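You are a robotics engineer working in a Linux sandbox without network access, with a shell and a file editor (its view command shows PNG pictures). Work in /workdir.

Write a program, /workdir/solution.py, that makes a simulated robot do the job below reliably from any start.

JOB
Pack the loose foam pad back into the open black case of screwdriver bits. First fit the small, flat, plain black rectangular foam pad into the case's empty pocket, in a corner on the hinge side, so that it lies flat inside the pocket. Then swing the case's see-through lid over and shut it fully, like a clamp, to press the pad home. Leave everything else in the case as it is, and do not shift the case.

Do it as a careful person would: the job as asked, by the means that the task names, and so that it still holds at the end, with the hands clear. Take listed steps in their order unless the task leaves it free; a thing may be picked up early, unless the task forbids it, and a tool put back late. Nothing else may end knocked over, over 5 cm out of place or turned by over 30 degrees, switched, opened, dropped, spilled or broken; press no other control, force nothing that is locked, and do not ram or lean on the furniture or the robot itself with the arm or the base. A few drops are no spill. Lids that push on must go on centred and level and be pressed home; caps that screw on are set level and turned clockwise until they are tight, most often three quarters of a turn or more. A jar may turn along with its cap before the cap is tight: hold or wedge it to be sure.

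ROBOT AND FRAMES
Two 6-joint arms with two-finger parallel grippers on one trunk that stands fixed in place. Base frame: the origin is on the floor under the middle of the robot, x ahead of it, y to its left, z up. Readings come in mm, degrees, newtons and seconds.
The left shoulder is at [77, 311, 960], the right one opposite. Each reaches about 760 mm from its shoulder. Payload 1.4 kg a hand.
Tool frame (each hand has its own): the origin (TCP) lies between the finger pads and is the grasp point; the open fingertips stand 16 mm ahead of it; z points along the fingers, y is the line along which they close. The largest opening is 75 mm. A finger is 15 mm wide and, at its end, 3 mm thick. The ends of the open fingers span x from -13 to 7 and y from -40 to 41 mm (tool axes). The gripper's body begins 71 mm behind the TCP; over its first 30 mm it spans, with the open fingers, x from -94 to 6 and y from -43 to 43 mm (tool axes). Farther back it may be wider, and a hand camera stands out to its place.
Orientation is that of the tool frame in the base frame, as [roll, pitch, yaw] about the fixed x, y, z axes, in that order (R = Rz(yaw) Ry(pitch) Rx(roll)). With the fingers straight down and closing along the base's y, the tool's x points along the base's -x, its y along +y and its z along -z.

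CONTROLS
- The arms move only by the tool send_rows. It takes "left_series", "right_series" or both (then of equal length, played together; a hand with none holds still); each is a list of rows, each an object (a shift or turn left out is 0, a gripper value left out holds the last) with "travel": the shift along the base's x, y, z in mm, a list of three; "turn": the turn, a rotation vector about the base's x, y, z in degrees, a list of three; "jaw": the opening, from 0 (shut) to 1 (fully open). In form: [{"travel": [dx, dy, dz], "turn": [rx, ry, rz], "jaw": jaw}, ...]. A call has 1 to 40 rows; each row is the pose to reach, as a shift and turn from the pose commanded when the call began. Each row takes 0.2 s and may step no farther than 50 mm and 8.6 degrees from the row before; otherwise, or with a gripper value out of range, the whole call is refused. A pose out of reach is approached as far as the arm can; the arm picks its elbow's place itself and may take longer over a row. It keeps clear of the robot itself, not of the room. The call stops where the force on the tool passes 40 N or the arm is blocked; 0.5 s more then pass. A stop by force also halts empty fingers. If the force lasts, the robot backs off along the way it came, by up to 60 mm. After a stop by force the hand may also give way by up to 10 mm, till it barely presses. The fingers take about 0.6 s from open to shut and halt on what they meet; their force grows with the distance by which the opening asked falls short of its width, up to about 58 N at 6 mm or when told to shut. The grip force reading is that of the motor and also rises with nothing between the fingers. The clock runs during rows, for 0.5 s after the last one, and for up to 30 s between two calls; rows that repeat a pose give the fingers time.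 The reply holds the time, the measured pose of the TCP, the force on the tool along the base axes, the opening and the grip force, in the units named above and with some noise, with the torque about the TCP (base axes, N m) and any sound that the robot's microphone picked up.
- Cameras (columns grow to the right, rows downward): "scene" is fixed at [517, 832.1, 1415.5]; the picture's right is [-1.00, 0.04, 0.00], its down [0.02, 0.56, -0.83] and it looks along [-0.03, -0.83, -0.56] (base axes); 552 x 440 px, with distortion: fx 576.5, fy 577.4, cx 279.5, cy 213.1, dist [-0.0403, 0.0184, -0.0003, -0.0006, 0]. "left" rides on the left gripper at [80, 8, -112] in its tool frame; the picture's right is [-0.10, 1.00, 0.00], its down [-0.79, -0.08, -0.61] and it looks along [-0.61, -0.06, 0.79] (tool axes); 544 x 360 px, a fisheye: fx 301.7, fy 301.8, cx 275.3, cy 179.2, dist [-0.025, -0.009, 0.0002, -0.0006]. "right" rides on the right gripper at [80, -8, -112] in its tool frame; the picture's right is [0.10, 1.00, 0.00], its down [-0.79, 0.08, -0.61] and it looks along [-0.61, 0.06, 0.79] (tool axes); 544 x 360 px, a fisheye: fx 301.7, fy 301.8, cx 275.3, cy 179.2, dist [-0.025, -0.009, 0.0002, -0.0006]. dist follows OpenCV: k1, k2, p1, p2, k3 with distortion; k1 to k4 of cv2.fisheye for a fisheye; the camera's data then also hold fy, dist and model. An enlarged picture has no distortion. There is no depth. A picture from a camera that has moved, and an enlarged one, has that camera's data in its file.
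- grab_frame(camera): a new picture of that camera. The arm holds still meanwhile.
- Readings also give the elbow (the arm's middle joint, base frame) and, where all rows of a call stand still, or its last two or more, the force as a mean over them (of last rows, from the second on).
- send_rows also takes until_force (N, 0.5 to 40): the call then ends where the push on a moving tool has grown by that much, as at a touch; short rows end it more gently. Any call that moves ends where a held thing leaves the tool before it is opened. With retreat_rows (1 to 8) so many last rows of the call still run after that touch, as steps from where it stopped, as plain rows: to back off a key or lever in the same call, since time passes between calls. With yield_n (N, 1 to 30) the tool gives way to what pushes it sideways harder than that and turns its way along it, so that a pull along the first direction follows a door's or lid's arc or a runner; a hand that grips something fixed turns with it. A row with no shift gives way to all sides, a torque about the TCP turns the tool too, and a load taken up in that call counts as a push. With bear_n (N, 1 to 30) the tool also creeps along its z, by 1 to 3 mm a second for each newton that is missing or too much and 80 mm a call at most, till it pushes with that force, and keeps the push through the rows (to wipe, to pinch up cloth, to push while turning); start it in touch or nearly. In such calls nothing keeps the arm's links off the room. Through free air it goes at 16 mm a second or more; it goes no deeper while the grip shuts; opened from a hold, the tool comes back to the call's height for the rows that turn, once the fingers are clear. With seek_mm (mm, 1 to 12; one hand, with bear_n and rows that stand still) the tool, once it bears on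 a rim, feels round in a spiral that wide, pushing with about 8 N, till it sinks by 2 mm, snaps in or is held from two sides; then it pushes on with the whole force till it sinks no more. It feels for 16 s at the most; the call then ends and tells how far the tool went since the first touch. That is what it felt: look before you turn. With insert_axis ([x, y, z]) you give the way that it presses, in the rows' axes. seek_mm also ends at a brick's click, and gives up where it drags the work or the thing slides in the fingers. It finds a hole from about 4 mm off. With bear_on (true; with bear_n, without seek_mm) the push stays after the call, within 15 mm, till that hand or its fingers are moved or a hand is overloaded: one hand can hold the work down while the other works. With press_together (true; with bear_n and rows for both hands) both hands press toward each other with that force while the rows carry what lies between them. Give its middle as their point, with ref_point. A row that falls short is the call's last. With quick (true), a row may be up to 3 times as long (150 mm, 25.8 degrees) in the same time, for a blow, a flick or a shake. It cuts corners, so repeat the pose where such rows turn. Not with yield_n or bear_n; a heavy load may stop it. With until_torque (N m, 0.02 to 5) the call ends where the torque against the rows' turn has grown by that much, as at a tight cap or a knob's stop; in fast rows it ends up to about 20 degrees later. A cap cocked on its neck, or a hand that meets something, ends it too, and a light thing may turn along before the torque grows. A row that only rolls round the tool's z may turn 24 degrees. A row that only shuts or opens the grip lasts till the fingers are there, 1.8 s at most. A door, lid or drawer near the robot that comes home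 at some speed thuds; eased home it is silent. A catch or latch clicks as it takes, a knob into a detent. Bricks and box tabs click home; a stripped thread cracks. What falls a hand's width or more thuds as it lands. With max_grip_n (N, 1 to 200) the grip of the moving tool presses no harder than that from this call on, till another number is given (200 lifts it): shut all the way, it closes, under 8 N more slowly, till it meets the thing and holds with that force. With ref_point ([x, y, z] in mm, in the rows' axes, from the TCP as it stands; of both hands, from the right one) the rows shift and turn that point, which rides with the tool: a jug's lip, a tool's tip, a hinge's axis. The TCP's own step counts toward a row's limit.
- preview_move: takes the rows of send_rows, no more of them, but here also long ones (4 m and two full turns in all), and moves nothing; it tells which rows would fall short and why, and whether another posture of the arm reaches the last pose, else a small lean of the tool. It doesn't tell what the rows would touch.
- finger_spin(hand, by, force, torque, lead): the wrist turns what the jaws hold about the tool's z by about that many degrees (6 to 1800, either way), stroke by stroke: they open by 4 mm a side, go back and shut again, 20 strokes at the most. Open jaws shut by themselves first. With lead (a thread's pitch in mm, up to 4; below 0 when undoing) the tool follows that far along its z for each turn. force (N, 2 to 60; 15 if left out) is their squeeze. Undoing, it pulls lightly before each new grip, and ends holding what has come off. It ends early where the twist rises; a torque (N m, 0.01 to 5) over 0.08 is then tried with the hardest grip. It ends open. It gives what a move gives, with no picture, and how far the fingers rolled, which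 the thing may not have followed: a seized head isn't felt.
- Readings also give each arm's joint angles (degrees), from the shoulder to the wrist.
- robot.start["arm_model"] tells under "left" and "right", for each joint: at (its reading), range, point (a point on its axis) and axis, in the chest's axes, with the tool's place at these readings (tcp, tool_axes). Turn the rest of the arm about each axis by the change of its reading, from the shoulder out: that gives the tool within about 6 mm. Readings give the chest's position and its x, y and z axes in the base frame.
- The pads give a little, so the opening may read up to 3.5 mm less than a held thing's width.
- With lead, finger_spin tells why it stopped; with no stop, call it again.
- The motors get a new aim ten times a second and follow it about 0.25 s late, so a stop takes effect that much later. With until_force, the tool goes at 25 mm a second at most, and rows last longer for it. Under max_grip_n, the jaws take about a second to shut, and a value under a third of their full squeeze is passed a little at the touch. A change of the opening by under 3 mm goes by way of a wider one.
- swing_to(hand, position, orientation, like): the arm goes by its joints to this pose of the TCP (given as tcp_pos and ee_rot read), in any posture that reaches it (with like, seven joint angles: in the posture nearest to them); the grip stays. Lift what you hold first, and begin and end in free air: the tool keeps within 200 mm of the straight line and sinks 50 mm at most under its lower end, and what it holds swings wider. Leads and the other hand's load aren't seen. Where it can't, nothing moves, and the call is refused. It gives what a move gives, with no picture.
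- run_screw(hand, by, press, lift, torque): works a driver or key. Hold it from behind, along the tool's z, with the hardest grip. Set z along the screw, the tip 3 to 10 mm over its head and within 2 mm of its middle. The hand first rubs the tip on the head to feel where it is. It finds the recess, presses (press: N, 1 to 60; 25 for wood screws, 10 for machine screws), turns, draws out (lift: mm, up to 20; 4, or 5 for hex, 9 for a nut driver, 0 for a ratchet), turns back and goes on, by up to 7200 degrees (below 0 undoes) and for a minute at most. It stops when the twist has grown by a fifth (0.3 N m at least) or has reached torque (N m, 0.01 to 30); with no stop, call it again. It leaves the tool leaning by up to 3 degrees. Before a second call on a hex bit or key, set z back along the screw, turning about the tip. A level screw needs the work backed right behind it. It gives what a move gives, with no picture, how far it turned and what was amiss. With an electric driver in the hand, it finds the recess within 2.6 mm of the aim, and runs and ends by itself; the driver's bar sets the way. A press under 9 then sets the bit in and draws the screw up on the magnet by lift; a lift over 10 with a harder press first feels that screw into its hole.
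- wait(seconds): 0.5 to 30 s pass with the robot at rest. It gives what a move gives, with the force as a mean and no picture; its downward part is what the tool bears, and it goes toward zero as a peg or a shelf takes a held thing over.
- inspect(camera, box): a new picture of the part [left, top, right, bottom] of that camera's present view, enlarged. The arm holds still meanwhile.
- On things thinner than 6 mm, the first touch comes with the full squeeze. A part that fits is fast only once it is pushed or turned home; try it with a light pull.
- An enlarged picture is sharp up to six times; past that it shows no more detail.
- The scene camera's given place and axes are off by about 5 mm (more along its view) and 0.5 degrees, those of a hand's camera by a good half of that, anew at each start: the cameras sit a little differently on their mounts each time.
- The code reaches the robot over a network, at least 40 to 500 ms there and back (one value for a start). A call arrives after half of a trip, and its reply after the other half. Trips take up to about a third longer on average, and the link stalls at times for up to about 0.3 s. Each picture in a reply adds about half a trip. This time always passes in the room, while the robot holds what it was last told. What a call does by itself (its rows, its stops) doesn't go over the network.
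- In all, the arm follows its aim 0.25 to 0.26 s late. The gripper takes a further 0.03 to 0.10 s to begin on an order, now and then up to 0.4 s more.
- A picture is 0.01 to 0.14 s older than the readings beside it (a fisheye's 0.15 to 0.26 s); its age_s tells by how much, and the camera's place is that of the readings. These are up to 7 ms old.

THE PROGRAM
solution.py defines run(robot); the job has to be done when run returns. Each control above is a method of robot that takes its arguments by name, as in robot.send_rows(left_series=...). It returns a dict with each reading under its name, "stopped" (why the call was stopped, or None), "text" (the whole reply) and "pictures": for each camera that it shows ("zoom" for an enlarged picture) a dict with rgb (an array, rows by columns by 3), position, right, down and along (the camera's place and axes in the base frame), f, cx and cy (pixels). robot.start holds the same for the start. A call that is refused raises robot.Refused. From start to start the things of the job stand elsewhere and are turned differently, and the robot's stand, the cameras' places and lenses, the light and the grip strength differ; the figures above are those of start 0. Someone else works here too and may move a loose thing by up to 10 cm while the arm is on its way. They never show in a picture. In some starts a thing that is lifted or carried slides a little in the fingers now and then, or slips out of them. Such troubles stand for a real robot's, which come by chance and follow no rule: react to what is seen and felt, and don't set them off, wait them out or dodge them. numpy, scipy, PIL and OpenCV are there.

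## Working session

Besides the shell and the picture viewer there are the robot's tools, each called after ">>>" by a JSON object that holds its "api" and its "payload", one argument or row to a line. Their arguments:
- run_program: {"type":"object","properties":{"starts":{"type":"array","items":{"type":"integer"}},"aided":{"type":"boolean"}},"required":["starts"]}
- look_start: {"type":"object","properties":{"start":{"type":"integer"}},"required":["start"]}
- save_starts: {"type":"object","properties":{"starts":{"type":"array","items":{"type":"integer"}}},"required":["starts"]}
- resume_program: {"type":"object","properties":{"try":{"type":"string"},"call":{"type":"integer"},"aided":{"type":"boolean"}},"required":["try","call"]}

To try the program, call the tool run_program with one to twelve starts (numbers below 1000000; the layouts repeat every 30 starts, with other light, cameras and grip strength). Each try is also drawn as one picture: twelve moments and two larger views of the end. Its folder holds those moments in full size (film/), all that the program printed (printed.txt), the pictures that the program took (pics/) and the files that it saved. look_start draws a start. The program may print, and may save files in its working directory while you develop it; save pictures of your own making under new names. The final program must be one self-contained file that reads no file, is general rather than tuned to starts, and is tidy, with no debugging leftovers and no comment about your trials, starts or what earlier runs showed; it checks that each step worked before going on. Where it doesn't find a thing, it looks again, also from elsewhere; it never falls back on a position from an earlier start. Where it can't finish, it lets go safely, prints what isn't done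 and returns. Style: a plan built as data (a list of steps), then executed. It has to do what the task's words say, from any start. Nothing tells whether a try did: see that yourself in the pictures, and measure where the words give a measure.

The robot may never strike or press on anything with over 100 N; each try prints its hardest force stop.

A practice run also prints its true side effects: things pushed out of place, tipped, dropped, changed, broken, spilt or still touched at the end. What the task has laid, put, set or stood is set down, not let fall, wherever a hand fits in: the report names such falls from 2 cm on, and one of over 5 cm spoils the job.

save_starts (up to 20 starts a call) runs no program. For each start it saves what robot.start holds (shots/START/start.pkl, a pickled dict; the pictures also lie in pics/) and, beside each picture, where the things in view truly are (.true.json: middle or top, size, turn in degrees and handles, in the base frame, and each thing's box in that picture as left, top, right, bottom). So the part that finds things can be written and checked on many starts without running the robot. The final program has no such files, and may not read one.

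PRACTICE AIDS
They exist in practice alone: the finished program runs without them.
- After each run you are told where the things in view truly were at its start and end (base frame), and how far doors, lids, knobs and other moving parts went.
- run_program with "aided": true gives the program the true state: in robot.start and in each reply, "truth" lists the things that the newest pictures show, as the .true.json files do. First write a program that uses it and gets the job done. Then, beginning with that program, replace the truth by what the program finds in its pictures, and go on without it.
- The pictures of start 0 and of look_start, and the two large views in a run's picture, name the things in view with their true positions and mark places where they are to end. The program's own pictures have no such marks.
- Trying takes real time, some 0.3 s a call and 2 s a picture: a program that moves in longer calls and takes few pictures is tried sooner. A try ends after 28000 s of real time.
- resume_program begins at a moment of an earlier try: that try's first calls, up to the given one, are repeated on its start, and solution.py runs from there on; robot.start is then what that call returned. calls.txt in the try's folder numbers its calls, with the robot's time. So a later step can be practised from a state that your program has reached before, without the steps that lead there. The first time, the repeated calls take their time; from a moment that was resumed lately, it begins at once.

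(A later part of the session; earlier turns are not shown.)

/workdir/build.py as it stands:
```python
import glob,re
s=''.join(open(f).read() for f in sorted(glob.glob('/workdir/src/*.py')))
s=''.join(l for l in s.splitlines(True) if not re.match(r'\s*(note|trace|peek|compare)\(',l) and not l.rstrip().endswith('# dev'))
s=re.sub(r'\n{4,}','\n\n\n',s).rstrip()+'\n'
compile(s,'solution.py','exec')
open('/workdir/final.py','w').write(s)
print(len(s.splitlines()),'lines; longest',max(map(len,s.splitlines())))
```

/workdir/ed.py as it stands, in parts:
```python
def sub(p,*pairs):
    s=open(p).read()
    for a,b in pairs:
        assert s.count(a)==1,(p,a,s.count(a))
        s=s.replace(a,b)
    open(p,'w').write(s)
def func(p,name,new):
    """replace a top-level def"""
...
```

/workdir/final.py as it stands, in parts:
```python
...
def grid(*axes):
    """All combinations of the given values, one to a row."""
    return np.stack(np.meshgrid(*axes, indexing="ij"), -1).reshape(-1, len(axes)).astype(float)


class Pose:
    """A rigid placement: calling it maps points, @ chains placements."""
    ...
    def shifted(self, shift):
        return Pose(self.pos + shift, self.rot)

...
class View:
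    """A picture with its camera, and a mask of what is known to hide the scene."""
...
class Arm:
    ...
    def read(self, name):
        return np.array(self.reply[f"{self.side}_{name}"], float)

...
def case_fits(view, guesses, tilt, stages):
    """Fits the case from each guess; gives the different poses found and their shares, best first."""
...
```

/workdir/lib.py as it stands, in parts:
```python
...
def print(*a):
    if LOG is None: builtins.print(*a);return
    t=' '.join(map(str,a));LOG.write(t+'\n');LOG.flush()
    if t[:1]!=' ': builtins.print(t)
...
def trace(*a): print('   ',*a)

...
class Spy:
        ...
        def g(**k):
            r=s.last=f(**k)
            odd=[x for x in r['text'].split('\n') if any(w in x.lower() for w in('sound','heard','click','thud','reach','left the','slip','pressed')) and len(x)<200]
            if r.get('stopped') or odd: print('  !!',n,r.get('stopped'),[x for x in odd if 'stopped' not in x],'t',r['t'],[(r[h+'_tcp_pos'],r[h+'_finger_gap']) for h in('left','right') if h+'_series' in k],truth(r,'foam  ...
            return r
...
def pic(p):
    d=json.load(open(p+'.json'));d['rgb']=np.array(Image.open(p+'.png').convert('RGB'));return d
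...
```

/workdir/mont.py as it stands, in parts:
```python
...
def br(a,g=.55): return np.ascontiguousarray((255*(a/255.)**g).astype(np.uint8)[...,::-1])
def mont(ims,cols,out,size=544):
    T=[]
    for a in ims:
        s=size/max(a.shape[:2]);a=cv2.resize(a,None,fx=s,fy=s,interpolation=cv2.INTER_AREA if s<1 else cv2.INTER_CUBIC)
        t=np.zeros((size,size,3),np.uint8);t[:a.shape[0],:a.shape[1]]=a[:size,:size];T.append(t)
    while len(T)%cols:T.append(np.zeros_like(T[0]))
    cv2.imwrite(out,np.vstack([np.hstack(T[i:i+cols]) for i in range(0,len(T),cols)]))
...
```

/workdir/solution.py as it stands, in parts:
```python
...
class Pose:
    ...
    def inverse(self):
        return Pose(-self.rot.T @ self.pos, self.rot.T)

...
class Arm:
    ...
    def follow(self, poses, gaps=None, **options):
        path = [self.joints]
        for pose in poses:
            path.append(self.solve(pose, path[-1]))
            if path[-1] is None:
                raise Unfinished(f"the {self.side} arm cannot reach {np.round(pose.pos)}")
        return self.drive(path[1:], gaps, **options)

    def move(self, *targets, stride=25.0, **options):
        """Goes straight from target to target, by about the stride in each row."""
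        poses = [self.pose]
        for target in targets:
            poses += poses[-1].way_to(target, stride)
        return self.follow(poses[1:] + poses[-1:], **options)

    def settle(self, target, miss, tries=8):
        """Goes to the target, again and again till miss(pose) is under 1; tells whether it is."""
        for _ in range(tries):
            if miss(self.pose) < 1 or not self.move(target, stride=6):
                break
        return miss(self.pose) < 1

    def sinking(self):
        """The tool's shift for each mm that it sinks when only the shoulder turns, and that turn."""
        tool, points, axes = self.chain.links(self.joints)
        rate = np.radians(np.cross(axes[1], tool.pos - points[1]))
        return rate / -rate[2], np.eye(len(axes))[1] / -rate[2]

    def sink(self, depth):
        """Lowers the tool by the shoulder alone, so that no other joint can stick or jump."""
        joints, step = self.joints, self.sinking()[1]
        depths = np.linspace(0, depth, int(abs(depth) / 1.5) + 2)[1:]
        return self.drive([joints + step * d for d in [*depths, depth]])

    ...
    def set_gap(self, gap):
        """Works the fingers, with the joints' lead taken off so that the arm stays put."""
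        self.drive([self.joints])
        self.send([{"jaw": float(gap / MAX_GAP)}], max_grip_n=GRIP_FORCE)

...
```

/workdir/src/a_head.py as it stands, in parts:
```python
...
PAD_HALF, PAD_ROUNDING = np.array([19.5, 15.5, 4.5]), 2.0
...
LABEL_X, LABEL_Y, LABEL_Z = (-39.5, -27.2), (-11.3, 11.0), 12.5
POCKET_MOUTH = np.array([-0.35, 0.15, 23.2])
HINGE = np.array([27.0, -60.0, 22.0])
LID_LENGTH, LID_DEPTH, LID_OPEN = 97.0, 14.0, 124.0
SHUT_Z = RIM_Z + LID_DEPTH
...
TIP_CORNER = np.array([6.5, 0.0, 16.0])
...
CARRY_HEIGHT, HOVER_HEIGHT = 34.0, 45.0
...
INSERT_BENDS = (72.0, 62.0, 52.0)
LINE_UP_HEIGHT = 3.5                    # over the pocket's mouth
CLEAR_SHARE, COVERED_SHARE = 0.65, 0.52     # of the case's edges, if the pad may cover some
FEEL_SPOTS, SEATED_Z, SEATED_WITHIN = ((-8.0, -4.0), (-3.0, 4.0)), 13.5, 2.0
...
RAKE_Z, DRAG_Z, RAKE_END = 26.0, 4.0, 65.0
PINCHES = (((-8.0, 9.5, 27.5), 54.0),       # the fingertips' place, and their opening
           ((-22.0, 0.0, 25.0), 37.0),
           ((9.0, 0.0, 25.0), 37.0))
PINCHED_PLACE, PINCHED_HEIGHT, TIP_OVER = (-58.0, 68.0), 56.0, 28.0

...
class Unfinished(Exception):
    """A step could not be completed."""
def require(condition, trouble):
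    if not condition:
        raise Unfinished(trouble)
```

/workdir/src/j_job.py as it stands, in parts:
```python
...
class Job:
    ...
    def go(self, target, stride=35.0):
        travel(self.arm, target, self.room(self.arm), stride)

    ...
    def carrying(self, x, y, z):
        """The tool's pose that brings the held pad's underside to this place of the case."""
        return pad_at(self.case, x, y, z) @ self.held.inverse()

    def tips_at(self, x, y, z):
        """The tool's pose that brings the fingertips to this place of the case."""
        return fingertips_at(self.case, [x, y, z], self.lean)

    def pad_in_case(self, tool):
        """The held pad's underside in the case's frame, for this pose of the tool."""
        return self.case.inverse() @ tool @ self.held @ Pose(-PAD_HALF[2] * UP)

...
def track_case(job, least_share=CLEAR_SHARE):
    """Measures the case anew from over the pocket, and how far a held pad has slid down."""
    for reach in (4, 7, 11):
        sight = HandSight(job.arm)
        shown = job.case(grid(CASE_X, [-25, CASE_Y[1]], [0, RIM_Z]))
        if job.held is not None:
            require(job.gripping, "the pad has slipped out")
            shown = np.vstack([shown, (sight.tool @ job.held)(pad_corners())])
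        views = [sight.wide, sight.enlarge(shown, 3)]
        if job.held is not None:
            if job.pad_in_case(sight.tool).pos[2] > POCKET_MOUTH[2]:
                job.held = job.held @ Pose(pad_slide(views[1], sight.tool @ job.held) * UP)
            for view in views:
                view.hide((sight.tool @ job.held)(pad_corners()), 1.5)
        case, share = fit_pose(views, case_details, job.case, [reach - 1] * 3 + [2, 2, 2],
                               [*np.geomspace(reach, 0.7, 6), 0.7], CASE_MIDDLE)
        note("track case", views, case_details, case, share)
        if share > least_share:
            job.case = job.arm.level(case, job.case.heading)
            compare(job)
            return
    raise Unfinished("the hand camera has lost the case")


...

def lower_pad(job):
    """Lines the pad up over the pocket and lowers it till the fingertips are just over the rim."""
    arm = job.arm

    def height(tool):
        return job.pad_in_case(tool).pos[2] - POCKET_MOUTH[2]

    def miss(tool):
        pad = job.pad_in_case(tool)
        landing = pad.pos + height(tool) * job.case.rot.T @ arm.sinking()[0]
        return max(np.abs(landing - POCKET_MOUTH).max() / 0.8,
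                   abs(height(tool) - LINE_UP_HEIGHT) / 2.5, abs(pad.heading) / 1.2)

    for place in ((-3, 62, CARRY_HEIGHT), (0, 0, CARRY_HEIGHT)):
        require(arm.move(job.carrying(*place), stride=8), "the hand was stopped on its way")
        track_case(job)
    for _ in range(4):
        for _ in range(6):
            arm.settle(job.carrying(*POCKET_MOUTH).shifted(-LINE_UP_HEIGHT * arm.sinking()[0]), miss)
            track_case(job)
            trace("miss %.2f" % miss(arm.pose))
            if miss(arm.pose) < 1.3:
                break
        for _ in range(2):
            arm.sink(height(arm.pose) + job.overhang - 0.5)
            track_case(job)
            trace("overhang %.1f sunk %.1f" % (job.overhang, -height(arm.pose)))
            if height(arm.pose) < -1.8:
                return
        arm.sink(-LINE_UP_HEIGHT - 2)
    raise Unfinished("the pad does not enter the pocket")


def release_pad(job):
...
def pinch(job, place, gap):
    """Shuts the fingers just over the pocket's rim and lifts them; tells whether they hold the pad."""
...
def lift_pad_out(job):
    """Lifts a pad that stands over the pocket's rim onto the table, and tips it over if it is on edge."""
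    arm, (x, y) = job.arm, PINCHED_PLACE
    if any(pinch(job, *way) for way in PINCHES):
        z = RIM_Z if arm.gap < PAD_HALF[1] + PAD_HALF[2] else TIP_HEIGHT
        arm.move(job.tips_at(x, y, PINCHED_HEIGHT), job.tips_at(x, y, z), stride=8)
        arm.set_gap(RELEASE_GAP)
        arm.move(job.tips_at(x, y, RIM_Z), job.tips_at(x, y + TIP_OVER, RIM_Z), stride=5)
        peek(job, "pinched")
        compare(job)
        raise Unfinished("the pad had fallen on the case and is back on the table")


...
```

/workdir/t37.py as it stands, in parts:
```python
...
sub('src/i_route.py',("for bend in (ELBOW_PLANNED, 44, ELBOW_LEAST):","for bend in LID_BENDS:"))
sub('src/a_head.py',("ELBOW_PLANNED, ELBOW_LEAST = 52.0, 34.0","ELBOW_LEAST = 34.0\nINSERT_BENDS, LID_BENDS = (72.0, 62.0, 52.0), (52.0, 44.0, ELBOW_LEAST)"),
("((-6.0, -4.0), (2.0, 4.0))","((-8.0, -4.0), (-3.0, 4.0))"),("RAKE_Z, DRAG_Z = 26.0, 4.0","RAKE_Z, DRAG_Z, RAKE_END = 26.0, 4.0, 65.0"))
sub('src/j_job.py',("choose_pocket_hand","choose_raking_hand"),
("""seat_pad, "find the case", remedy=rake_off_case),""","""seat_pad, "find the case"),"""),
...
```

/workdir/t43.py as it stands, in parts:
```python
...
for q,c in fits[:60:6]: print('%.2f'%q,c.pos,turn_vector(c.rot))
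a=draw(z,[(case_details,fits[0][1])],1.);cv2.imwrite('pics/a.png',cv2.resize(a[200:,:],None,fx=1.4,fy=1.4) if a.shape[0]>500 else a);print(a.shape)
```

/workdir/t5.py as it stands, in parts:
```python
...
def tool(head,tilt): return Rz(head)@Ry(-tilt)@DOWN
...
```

View /workdir/runs/045_start78/film.png

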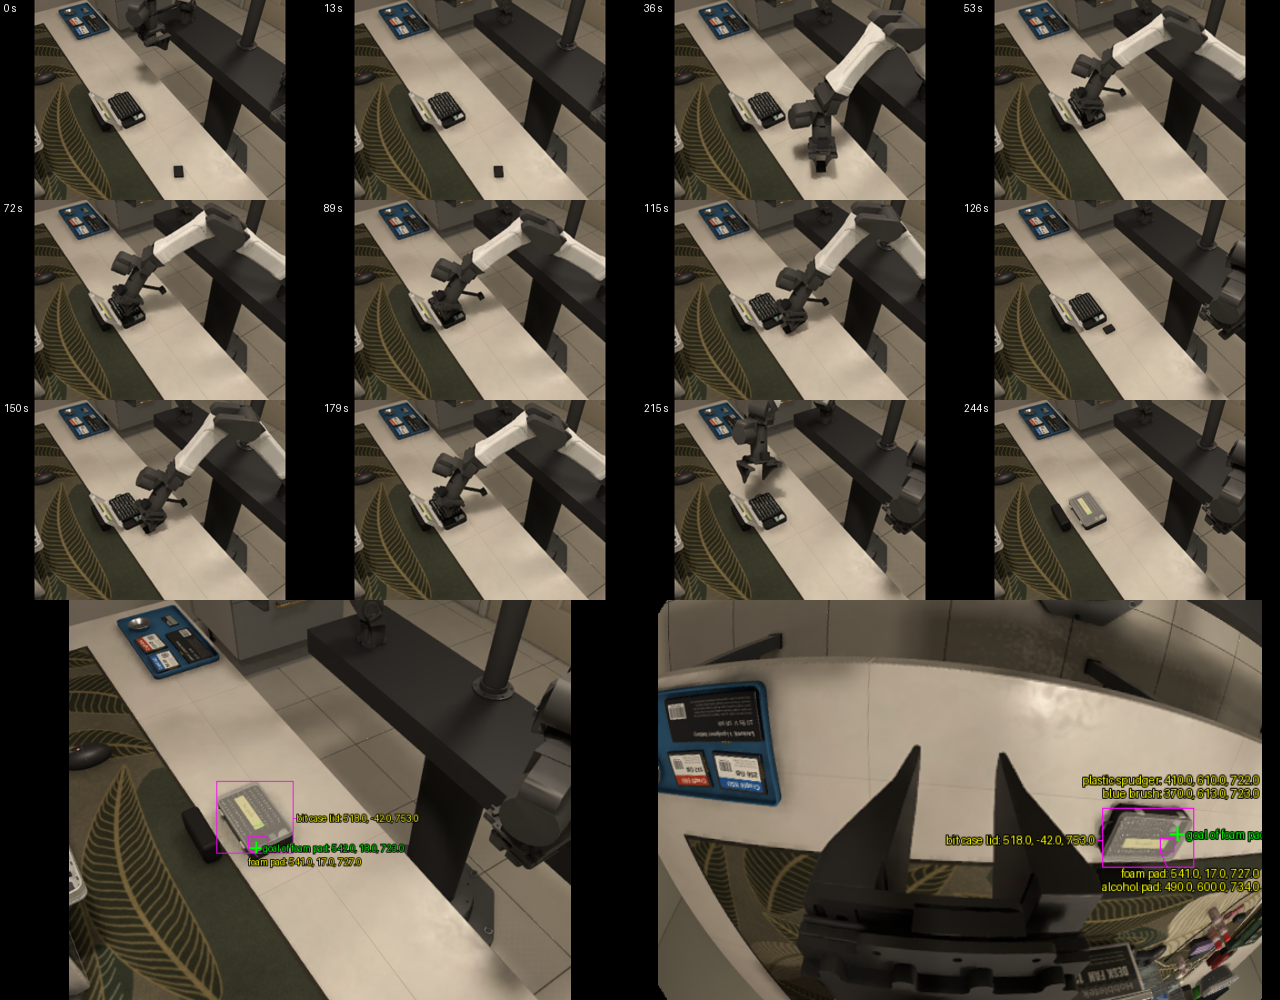

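```bash
cd /workdir && cp solution.py bak/final_045.py && cp -r src bak/src_045 && awk '{printf "%s:%s:%s  ", $1,$2,substr($4,1,4)}' runs/045_start78/calls.txt; echo; ls runs/045_start78/pics | grep png | tr '\n' ' '; cat mont.py
```

```text
1:0.1:grab  2:0.4:insp  3:0.7:grab  4:1.0:insp  5:1.3:grab  6:3.5:insp  7:4.2:grab  8:9.2:insp  9:12.7:send  10:13.7:send  11:15.9:send  12:19.5:send  13:19.7:grab  14:19.9:insp  15:20.2:grab  16:21.9:insp  17:23.8:send  18:23.9:grab  19:24.2:insp  20:25.2:send  21:26.1:send  22:26.3:grab  23:26.5:insp  24:28.2:send  25:28.3:grab  26:28.6:insp  27:29.9:send  28:30.0:grab  29:30.3:insp  30:31.3:send  31:33.6:send  32:33.8:grab  33:34.0:insp  34:35.8:send  35:40.2:send  36:40.4:grab  37:40.6:insp  38:42.4:insp  39:47.8:send  40:48.0:grab  41:48.3:insp  42:51.0:send  43:51.2:grab  44:51.5:insp  45:52.9:send  46:54.0:send  47:54.2:grab  48:54.5:insp  49:55.8:send  50:56.8:send  51:57.0:grab  52:57.2:insp  53:58.5:send  54:58.7:grab  55:59.0:insp  56:61.0:send  57:61.2:grab  58:61.5:insp  59:62.5:send  60:63.4:send  61:66.1:send  62:67.4:send  63:67.6:grab  64:67.8:insp  65:68.9:send  66:71.6:send  67:74.1:send  68:77.0:send  69:77.1:grab  70:77.5:insp  71:79.5:send  72:81.0:send  73:83.6:send  74:86.5:send  75:86.7:grab  76:87.0:insp  77:89.1:send  78:90.5:send  79:91.8:send  80:93.0:send  81:93.8:send  82:95.1:send  83:95.3:grab  84:95.6:insp  85:97.2:send  86:98.3:send  87:98.5:grab  88:98.8:insp  89:100.2:send  90:101.3:send  91:102.4:send  92:103.3:send  93:106.3:send  94:108.4:send  95:113.3:send  96:114.1:send  97:115.2:send  98:118.2:send  99:119.9:send  100:123.2:send  101:123.4:grab  102:125.6:insp  103:126.4:grab  104:131.2:insp  105:132.6:send  106:133.7:send  107:137.1:send  108:137.3:grab  109:137.6:insp  110:137.9:grab  111:139.4:insp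  112:141.5:send  113:141.7:grab  114:141.9:insp  115:143.0:send  116:143.8:send  117:144.0:grab  118:144.3:insp  119:145.9:send  120:146.1:grab  121:146.3:insp  122:147.4:send  123:149.5:send  124:149.7:grab  125:149.9:insp  126:151.8:send  127:153.1:send  128:153.2:grab  129:153.5:insp  130:155.1:insp  131:160.3:send  132:160.5:grab  133:160.8:insp  134:163.4:send  135:163.7:grab  136:163.9:insp  137:165.4:send  138:165.6:grab  139:165.8:insp  140:168.3:send  141:168.4:grab  142:168.8:insp  143:169.8:send  144:170.7:send  145:173.4:send  146:174.8:send  147:175.0:grab  148:175.3:insp  149:176.4:send  150:179.0:send  151:181.5:send  152:183.6:send  153:183.8:grab  154:184.0:insp  155:186.1:send  156:187.6:send  157:190.2:send  158:192.3:send  159:192.4:grab  160:192.7:insp  161:194.8:send  162:196.3:send  163:197.6:send  164:198.9:send  165:202.8:send  166:202.9:grab  167:205.5:insp  168:210.6:send  169:211.5:send  170:212.4:send  171:212.6:grab  172:212.8:insp  173:213.2:grab  174:214.8:insp  175:219.2:send  176:220.9:send  177:230.2:send  178:232.6:send  179:236.9:send  180:238.7:send  181:243.5:send  
000_left.png 000_right.png 000_scene.png 001_right.png 002_zoom.png 003_left.png 004_zoom.png 005_scene.png 006_zoom.png 007_scene.png 008_zoom.png 015_left.png 016_zoom.png 017_left.png 018_zoom.png 020_left.png 021_zoom.png 025_left.png 026_zoom.png 028_left.png 029_zoom.png 031_left.png 032_zoom.png 036_left.png 037_zoom.png 041_left.png 042_zoom.png 043_zoom.png 047_left.png 048_zoom.png 050_left.png 051_zoom.png 055_left.png 056_zoom.png 059_left.png 060_zoom.png 063_left.png 064_zoom.png 066_left.png 067_zoom.png 073_left.png 074_zoom.png 081_left.png 082_zoom.png 088_left.png 089_zoom.png 098_left.png 099_zoom.png 102_left.png 103_zoom.png 120_scene.png 121_zoom.png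 122_scene.png 123_zoom.png 128_left.png 129_zoom.png 130_left.png 131_zoom.png 134_left.png 135_zoom.png 138_left.png 139_zoom.png 141_left.png 142_zoom.png 146_left.png 147_zoom.png 150_left.png 151_zoom.png 152_zoom.png 155_left.png 156_zoom.png 158_left.png 159_zoom.png 161_left.png 162_zoom.png 164_left.png 165_zoom.png 171_left.png 172_zoom.png 178_left.png 179_zoom.png 185_left.png 186_zoom.png 193_scene.png 194_zoom.png 198_right.png 199_zoom.png 200_right.png 201_zoom.png import cv2,numpy as np
def br(a,g=.55): return np.ascontiguousarray((255*(a/255.)**g).astype(np.uint8)[...,::-1])
def mont(ims,cols,out,size=544):
    T=[]
    for a in ims:
        s=size/max(a.shape[:2]);a=cv2.resize(a,None,fx=s,fy=s,interpolation=cv2.INTER_AREA if s<1 else cv2.INTER_CUBIC)
        t=np.zeros((size,size,3),np.uint8);t[:a.shape[0],:a.shape[1]]=a[:size,:size];T.append(t)
    while len(T)%cols:T.append(np.zeros_like(T[0]))
    cv2.imwrite(out,np.vstack([np.hstack(T[i:i+cols]) for i in range(0,len(T),cols)]))
def plot(series,w=800,h=210,title='',step=None):
    a=np.full((h,w,3),255,np.uint8);lo=min(np.nanmin(s) for s in series);hi=max(np.nanmax(s) for s in series);pad=(hi-lo)*.05+1e-9;lo-=pad;hi+=pad
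    step=step or 10**np.floor(np.log10((hi-lo)/2))
    for y in np.arange(np.ceil(lo/step),hi/step)*step:
        v=int((hi-y)/(hi-lo)*h);cv2.line(a,(0,v),(w,v),(220,220,220));cv2.putText(a,'%g'%round(y,3),(0,v),0,.35,(0,0,0))
    for s,c in zip(series,[(200,80,0),(0,0,230),(0,150,0),(150,0,150)]):
        P=np.c_[np.linspace(25,w-5,len(s)),(hi-np.array(s))/(hi-lo)*h].astype(np.int32);cv2.polylines(a,[P],False,c,1,cv2.LINE_AA)
        for p in P: cv2.circle(a,tuple(map(int,p)),2,c,-1)
    cv2.putText(a,title,(30,12),0,.45,(0,0,0));cv2.rectangle(a,(0,0),(w-1,h-1),(0,0,0));return a
```

```bash
cd /workdir && python - <<'E'
from mont import *
from PIL import Image
d='runs/045_start78/pics/'
ims=[]
for n in (51,56,60,64,67,74,82,89,99,103,6,121):
    a=br(np.array(Image.open(d+'%03d_zoom.png'%n).convert('RGB')).astype(float));cv2.putText(a,str(n),(5,25),0,.8,(255,0,255),2);ims.append(a)
mont(ims,4,'pics/a.png',400)
E
```

```text
(no output)
```

View /workdir/pics/a.png

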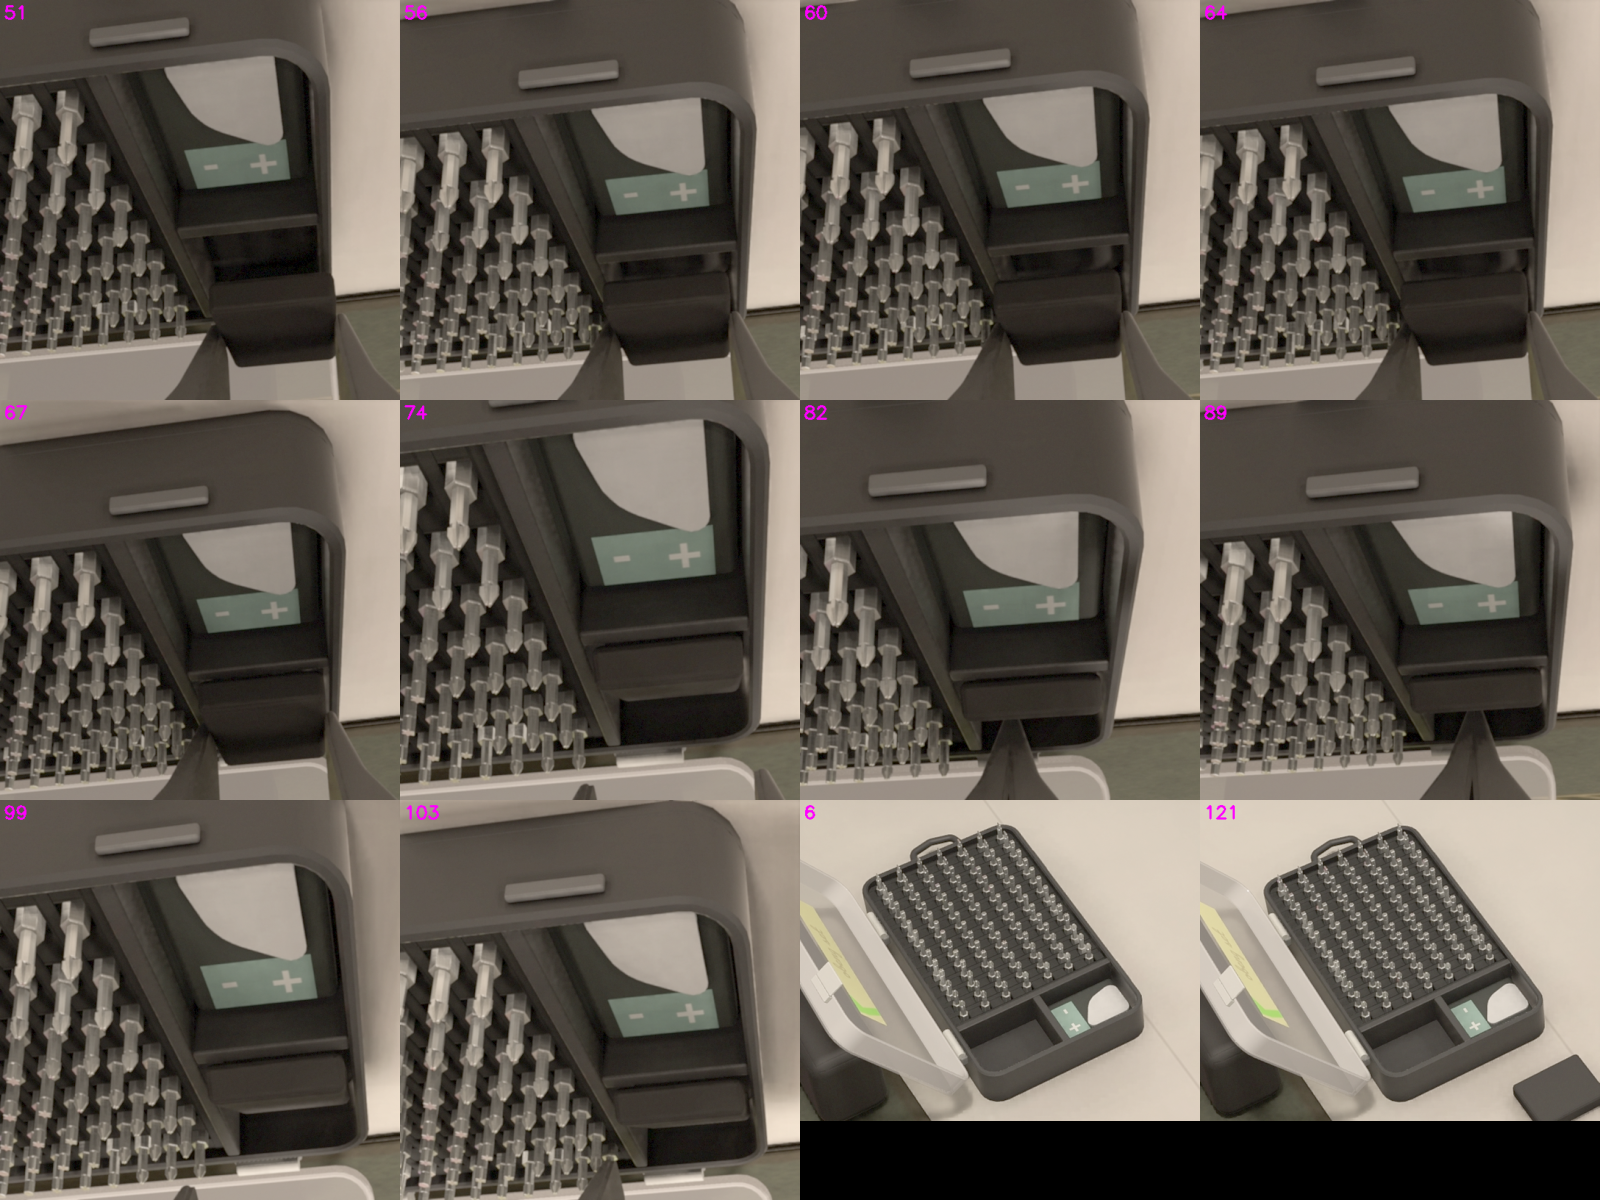

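```bash
cd /workdir && cat > t50.py <<'E'
import glob,re,sys,numpy as np
np.set_printoptions(precision=2,suppress=True)
num=lambda s:[float(x) for x in re.findall(r'-?\d+\.?\d*(?:e-?\d+)?',s)]
lo=int(sys.argv[1]);R=[]
for f in sorted(glob.glob('runs/0*_start*/log.txt')):
    if int(f[5:8])<lo: continue
    L=open(f).read().split('\n');side=None;rels=[]
    for i,l in enumerate(L):
        if l.startswith('    grip l') or l.startswith('    grip r'): side=l.split()[1:3]
        if '>> rel' in l: rels.append(num(l.replace('array','')))
        if '== let go of the pad' in l and len(rels)>1:
            a,b=rels[-2],rels[-1]
            t=next((num(x) for x in L[i:] if '>> true pad' in x),None)
            seats=[num(x)[2] for x in L[i:i+25] if 'seat tips' in x][:2]
            if len(b)>=11:
                R.append((side[0]=='left',*a[:3],*b[:3],*b[6:9],b[10]))
                if len(sys.argv)>2 or (t and t[-1]>3): print(f[5:-8],*side,'before',np.array(a[:3]),'after',np.array(b[:3]),'true',b[6:9],b[10],'->',t,seats)
R=np.array(R)
for s in (0,1):
    r=R[R[:,0]==s];print('left' if s else 'right',len(r))
    print(' before',r[:,1:4].mean(0),r[:,1:4].std(0));print(' after',r[:,4:7].mean(0),r[:,4:7].std(0),r[:,4:7].min(0),r[:,4:7].max(0));print(' true',r[:,7:].mean(0),r[:,7:].std(0))
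E
python t50.py 22; for r in 032 033 034 035 036 037 038; do for f in runs/${r}_*/log.txt; do echo -n "$(basename $(dirname $f)):"; grep "seat tips" $f | head -2 | awk '{gsub(/[\[\]]/," "); printf " %.0f",$NF}'; echo -n "  "; done; done 2>/dev/null
```

```text
030_start21 right 38 before [ 2.28  0.15 29.77] after [-0.48 -1.08 19.89] true [-1.0, -1.0, 19.5] 179.0 -> [-1.0, -1.0, 2.5, 90.0, 180.0] [13.35, 13.2]
030_start26 right 20 before [ 0.95  1.35 25.84] after [-0.87 -0.73 17.28] true [-1.0, -1.0, 16.5] 179.0 -> [-1.0, -1.0, 2.5, -90.0, 180.0] [13.27, 13.02]
030_start6 left 32 before [ 0.91  0.31 25.6 ] after [-0.59  0.97 19.46] true [-1.0, 1.0, 19.5] 179.0 -> [-1.0, 1.0, 2.5, -90.0, 180.0] [13.57, 13.59]
038_start44 right 26 before [ 0.38  0.3  26.73] after [-0.7  -1.2  17.79] true [-1.0, -1.0, 17.5] 179.0 -> [-1.0, 1.0, 2.5, -89.0, 180.0] [13.88, 13.84]
038_start50 right 29 before [ 1.64  0.92 28.21] after [-0.46  0.3  19.1 ] true [-1.0, 0.0, 18.5] 178.0 -> [-1.0, 0.0, 2.5, 90.0, 180.0] [13.45, 13.92]
042_start41 right 32 before [ 0.6   0.27 26.98] after [-1.21 -0.91 18.96] true [-2.0, -1.0, 18.5] 179.0 -> [-2.0, -2.0, 2.5, 90.0, 180.0] [13.76, 13.93]
042_start57 right 32 before [ 1.13  0.14 26.16] after [-1.12 -1.59 19.21] true [-1.0, -1.0, 18.5] 179.0 -> [-1.0, -1.0, 2.5, 90.0, 180.0] [13.27, 13.2]
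043_start6 left 32 before [ 1.12 -1.82 29.33] after [-0.86  0.23 19.22] true [-1.0, 0.0, 18.5] 179.0 -> [-1.0, 0.0, 2.5, -90.0, 180.0] [13.74, 13.75]
044_start25 right 26 before [-0.28 -0.36 24.84] after [-2.57 -1.97 20.4 ] true [-2.0, -2.0, 19.5] 3.0 -> [-2.0, -1.0, 11.5, 90.0, 28.0] [23.22, 18.04]
right 38
 before [ 0.76  0.41 26.4 ] [0.75 0.64 1.45]
 after [-0.93 -0.63 19.66] [0.5  0.69 1.17] [-2.57 -1.97 16.09] [ 0.24  1.41 21.34]
 true [-0.68 -0.32 18.95 29.26] [ 1.69  1.22  1.07 64.77]
left 17
 before [ 0.18 -0.69 25.64] [0.81 0.68 1.95]
 after [-0.8   0.14 20.04] [0.34 0.63 0.79] [-1.69 -0.73 18.84] [-0.27  1.47 21.28]
 true [-0.94  0.18 19.44 21.71] [ 0.24  0.62  0.8  57.44]
032_start3: 13 13  032_start4: 14 14  032_start6: 14 14  033_start33: 13 13  033_start34: 13 14  033_start35: 13 13  033_start36: 13 13  033_start37: 13 13  033_start38: 14 14  033_start39: 13 13  033_start40: 13 13  033_start41: 14 13  033_start42: 13 13  033_start43: 13 13  033_start44: 14 14  034_start45:  034_start46: 13 14  034_start47: 14 14  034_start48: 14 15  034_start49: 15 15  034_start50: 13 13  034_start51: 14 14  034_start52: 14 14  034_start53: 14 14  034_start54: 14 14  034_start55: 14 14  034_start56: 12 13  035_start45: 14 14  035_start54: 13 13  036_start57:  036_start58: 13 14  036_start59: 14 13  036_start60: 14 14  036_start61: 14 14  036_start62: 14 14  036_start63: 14 14  036_start64: 14 14  036_start65: 13 13  036_start66: 14 14  036_start67: 13 14  036_start68: 14 14  037_start33: 13 13  037_start39: 13 13  037_start57: 13 13  037_start63: 13 14  038_start33: 24 32  038_start39: 13 14  038_start41: 16 14  038_start44: 8 7  038_start50: 9 8  038_start57: 6 8  
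```

```bash
cd /workdir && cat > t51.py <<'E'
from lib import *
d='runs/045_start78/pics/'
for n in (6,121,194):
    v=View(pic(d+'%03d_zoom'%n));g=Pose([542,10,720])
    steps=np.arange(-1,2)*8
    fits=case_fits(v,[g.shifted(s) for s in grid(steps,steps,[0])],.7,[(case_outline,[14,10,7,5,3]),(case_details,[4,3,2,1.5,1])])
    p,s=fits[0];ray=p.pos-v.camera.pos
    print(n,p.pos,'on table',v.camera.pos+ray*(720-v.camera.pos[2])/ray[2],round(p.heading,1),round(s,2))
st=None
for n in (51,56,60,64,67,74,82,89,99,103,156,159,162,165,172,179,186):
    v=View(pic(d+'%03d_zoom'%n))
    if st is None:
        steps=np.arange(-2,3)*10
        st=case_fits(v,[Pose([542,10,720]).shifted(s) for s in grid(steps,steps,[0,-10,10])],4,[(case_outline,[14,10,7,5,3]),(case_details,[4,3,2,1.5,1])])[0][0]
    steps=np.arange(-1,2)*5
    p,s=case_fits(v,[st.shifted(s) for s in grid(steps,steps,steps)],4,[(case_details,[5,4,3,2,1.5,1])])[0]
    print(n,p.pos,round(s,2))
E
python t51.py
```

```text
6 [534.18   5.25 707.06] on table [537.71  14.87 720.  ] 0.2 0.92
121 [533.28  13.3  707.06] on table [536.83  22.78 720.  ] 0.4 0.88
194 [533.39  13.33 707.16] on table [536.92  22.74 720.  ] 0.4 0.88
51 [490.26  -0.66 718.85] 0.68
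56 [500.93   1.7  713.04] 0.54
60 [491.64   0.75 719.87] 0.56
64 [501.09   2.66 711.97] 0.56
67 [489.12   1.64 719.1 ] 0.51
74 [501.93   2.45 712.06] 0.7
82 [490.43  -0.18 718.24] 0.53
89 [490.61   0.89 718.52] 0.56
99 [500.37  -3.21 711.36] 0.64
103 [491.01   1.07 719.59] 0.61
156 [492.35   9.05 717.58] 0.42
159 [489.85   7.32 718.48] 0.63
162 [490.94   7.47 717.44] 0.59
165 [489.3    4.19 712.49] 0.48
172 [500.52   9.01 711.55] 0.67
179 [507.82   8.61 719.84] 0.44
186 [490.71   9.12 718.56] 0.42
```

```bash
cd /workdir && python - <<'E'
from ed import sub,func
sub('src/a_head.py',('''POCKET_MOUTH = np.array([-0.35, 0.15, 23.2])
''','''POCKET_ENTRY = np.array([-0.35, 0.15, 21.3])    # the pad's underside, once it is just inside
'''),('''LINE_UP_HEIGHT = 3.5                    # over the pocket's mouth
''','''LINE_UP_HEIGHT = 5.4                    # over the pocket's entry
TIPS_LOWEST = 23.7                      # the fingertips stop just over the rim
'''),('''PINCHES = (((-8.0, 9.5, 27.5), 54.0),       # the fingertips' place, and their opening
           ((-22.0, 0.0, 25.0), 37.0),
           ((9.0, 0.0, 25.0), 37.0))
''','''PINCH_GAP = 36.0
PINCHES = ((-8.0, 9.0, 27.5), (-22.0, 0.0, 25.0), (9.0, 0.0, 25.0))     # the fingertips' places
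'''))
func('src/j_job.py','lower_pad','''def lower_pad(job):
    """Lines the pad up over the pocket and lowers it till the fingertips are just over the rim."""
    arm = job.arm

    def offset(tool):
        return job.pad_in_case(tool).pos - POCKET_ENTRY

    def miss(tool):
        height = offset(tool)[2]
        landing = offset(tool) + height * job.case.rot.T @ arm.sinking()[0]
        return max(np.abs(landing).max() / 0.8, abs(height - LINE_UP_HEIGHT) / 2.5,
                   abs(job.pad_in_case(tool).heading) / 1.2)

    for place in ((-3, 62, CARRY_HEIGHT), (0, 0, CARRY_HEIGHT)):
        require(arm.move(job.carrying(*place), stride=8), "the hand was stopped on its way")
        track_case(job)
    for play in (2.0, 2.3, 2.6, 3.0):
        for _ in range(6):
            arm.settle(job.carrying(*POCKET_ENTRY).shifted(-LINE_UP_HEIGHT * arm.sinking()[0]), miss)
            track_case(job)
            trace("miss %.2f" % miss(arm.pose))
            if miss(arm.pose) < 1.3:
                break
        for _ in range(2):
            arm.sink(job.pad_in_case(arm.pose).pos[2] + job.overhang - TIPS_LOWEST)
            track_case(job)
            x, y, z = offset(arm.pose)
            trace("overhang %.1f sunk" % job.overhang, offset(arm.pose))
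            if z < 0.1 and max(abs(x), abs(y)) < play:
                return
        arm.sink(-LINE_UP_HEIGHT)
    raise Unfinished("the pad does not enter the pocket")
''')
func('src/j_job.py','pinch','''def pinch(job, x, y, z):
    """Shuts the fingers over the pocket and lifts them; tells whether they hold the pad.

    From an off-centre start only the outer finger closes in, so that the case is not drawn along.
    """
    arm = job.arm
    job.go(job.tips_at(x, y, HOVER_HEIGHT), stride=12)
    arm.set_gap(PINCH_GAP + 2 * y)
    for height in (SHUT_Z, z):
        track_case(job, COVERED_SHARE)
        aim = job.tips_at(x, y, height)
        arm.settle(aim, lambda tool: np.abs(tool.pos - aim.pos).max(), tries=3)
    trace("pinch at", (job.case.inverse() @ arm.pose)(TIP_CORNER))
    if y > 0:
        ys = np.linspace(y, 0, 6)[1:]
        arm.follow([job.tips_at(x, middle, z) for middle in ys], PINCH_GAP + 2 * ys)
        trace("pinch centred", (job.case.inverse() @ arm.pose)(TIP_CORNER), arm.gap)
    arm.set_gap(0)
    trace("pinch gap", arm.gap)
    arm.move(job.tips_at(x, 0, PINCHED_HEIGHT), stride=6)
    return arm.gap > PAD_HALF[2]
''')
sub('src/j_job.py',('any(pinch(job, *way) for way in PINCHES)','any(pinch(job, *place) for place in PINCHES)'),
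('job.pad_in_case(sight.tool).pos[2] > POCKET_MOUTH[2]','job.pad_in_case(sight.tool).pos[2] > POCKET_ENTRY[2] + 2'))
E
grep -n "POCKET_MOUTH" src/*.py; python build.py; python unused.py; git -C . status 2>/dev/null | head -1; cat shift.py; cat summ.py
echo '[[0,-5,0],[0,7,0],[-6,5,0],[0,11,0],[-2,15,0],[-6,-2,0],[-4,0,0],[-5,0,0],[6,0,0],[-3,19,0]]' > drops.json; rm -f locks/*; cp dropsol.py solution.py
```

```text
1408 lines; longest 108
unused top ['run']
UNDEFINED Arm {'stride'}
import glob,re,sys,numpy as np
np.set_printoptions(precision=1,suppress=True)
A=[]
for r in sys.argv[1:]:
  for d in sorted(glob.glob('runs/%03d_*'%int(r))):
    L=open(d+'/log.txt').read()
    if 'afresh' not in L: continue
    g=lambda t,k:[np.r_[np.array(a.split(),float)[:2],float(b)] for a,b in re.findall(k+r' pos \[(.*?)\].*hd (\S+) share (?:0\.[789]|1)',t)]
    a=g(L.split('== find the pad')[0],'spot case');b=g(L.split('afresh')[1].split('== swing')[0],'spot case')
    low=g(L.split('== let go of')[0],'track case')[-1];seat=g(L.split('== let go of')[1].split('afresh')[0],'track case')
    side,lean=re.findall(r'grip (left|right) (\d+)',L)[-1]
    A.append(b[-1]-a[-1])
    print(d[5:],side[0],lean,'scene',b[-1]-a[-1],'hand',*[s[:2]-low[:2] for s in seat])
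print(np.mean(A,0),np.abs(A).mean(0),np.abs(A).max(0))
import sys,glob,re
pat=sys.argv[2] if len(sys.argv)>2 else r'!!|^\w|grip |sunk|seat|lid gap|>> lid|case \[|lid (right|left)|resync'
for d in sorted(glob.glob('runs/%03d_*'%int(sys.argv[1])),key=lambda d:int(d.split('start')[1])):
    out=[]
    for l in open(d+'/log.txt'):
        if re.search(pat,l) and '==' not in l:
            l=re.sub(r'\s+',' ',l.replace('array','')).strip();l=re.sub(r'(lid gap \S+) pos.*',r'\1',l);l=re.sub(r'\] tip.*|\) tip.*','',l)
            l=re.sub(r"!! send_rows None \['heard: click'\].*",'click',l).replace('; the commanded pose is now the measured one','')
            out.append(l[:230])
    print('#',d.split('_')[1],' | '.join(out))
```

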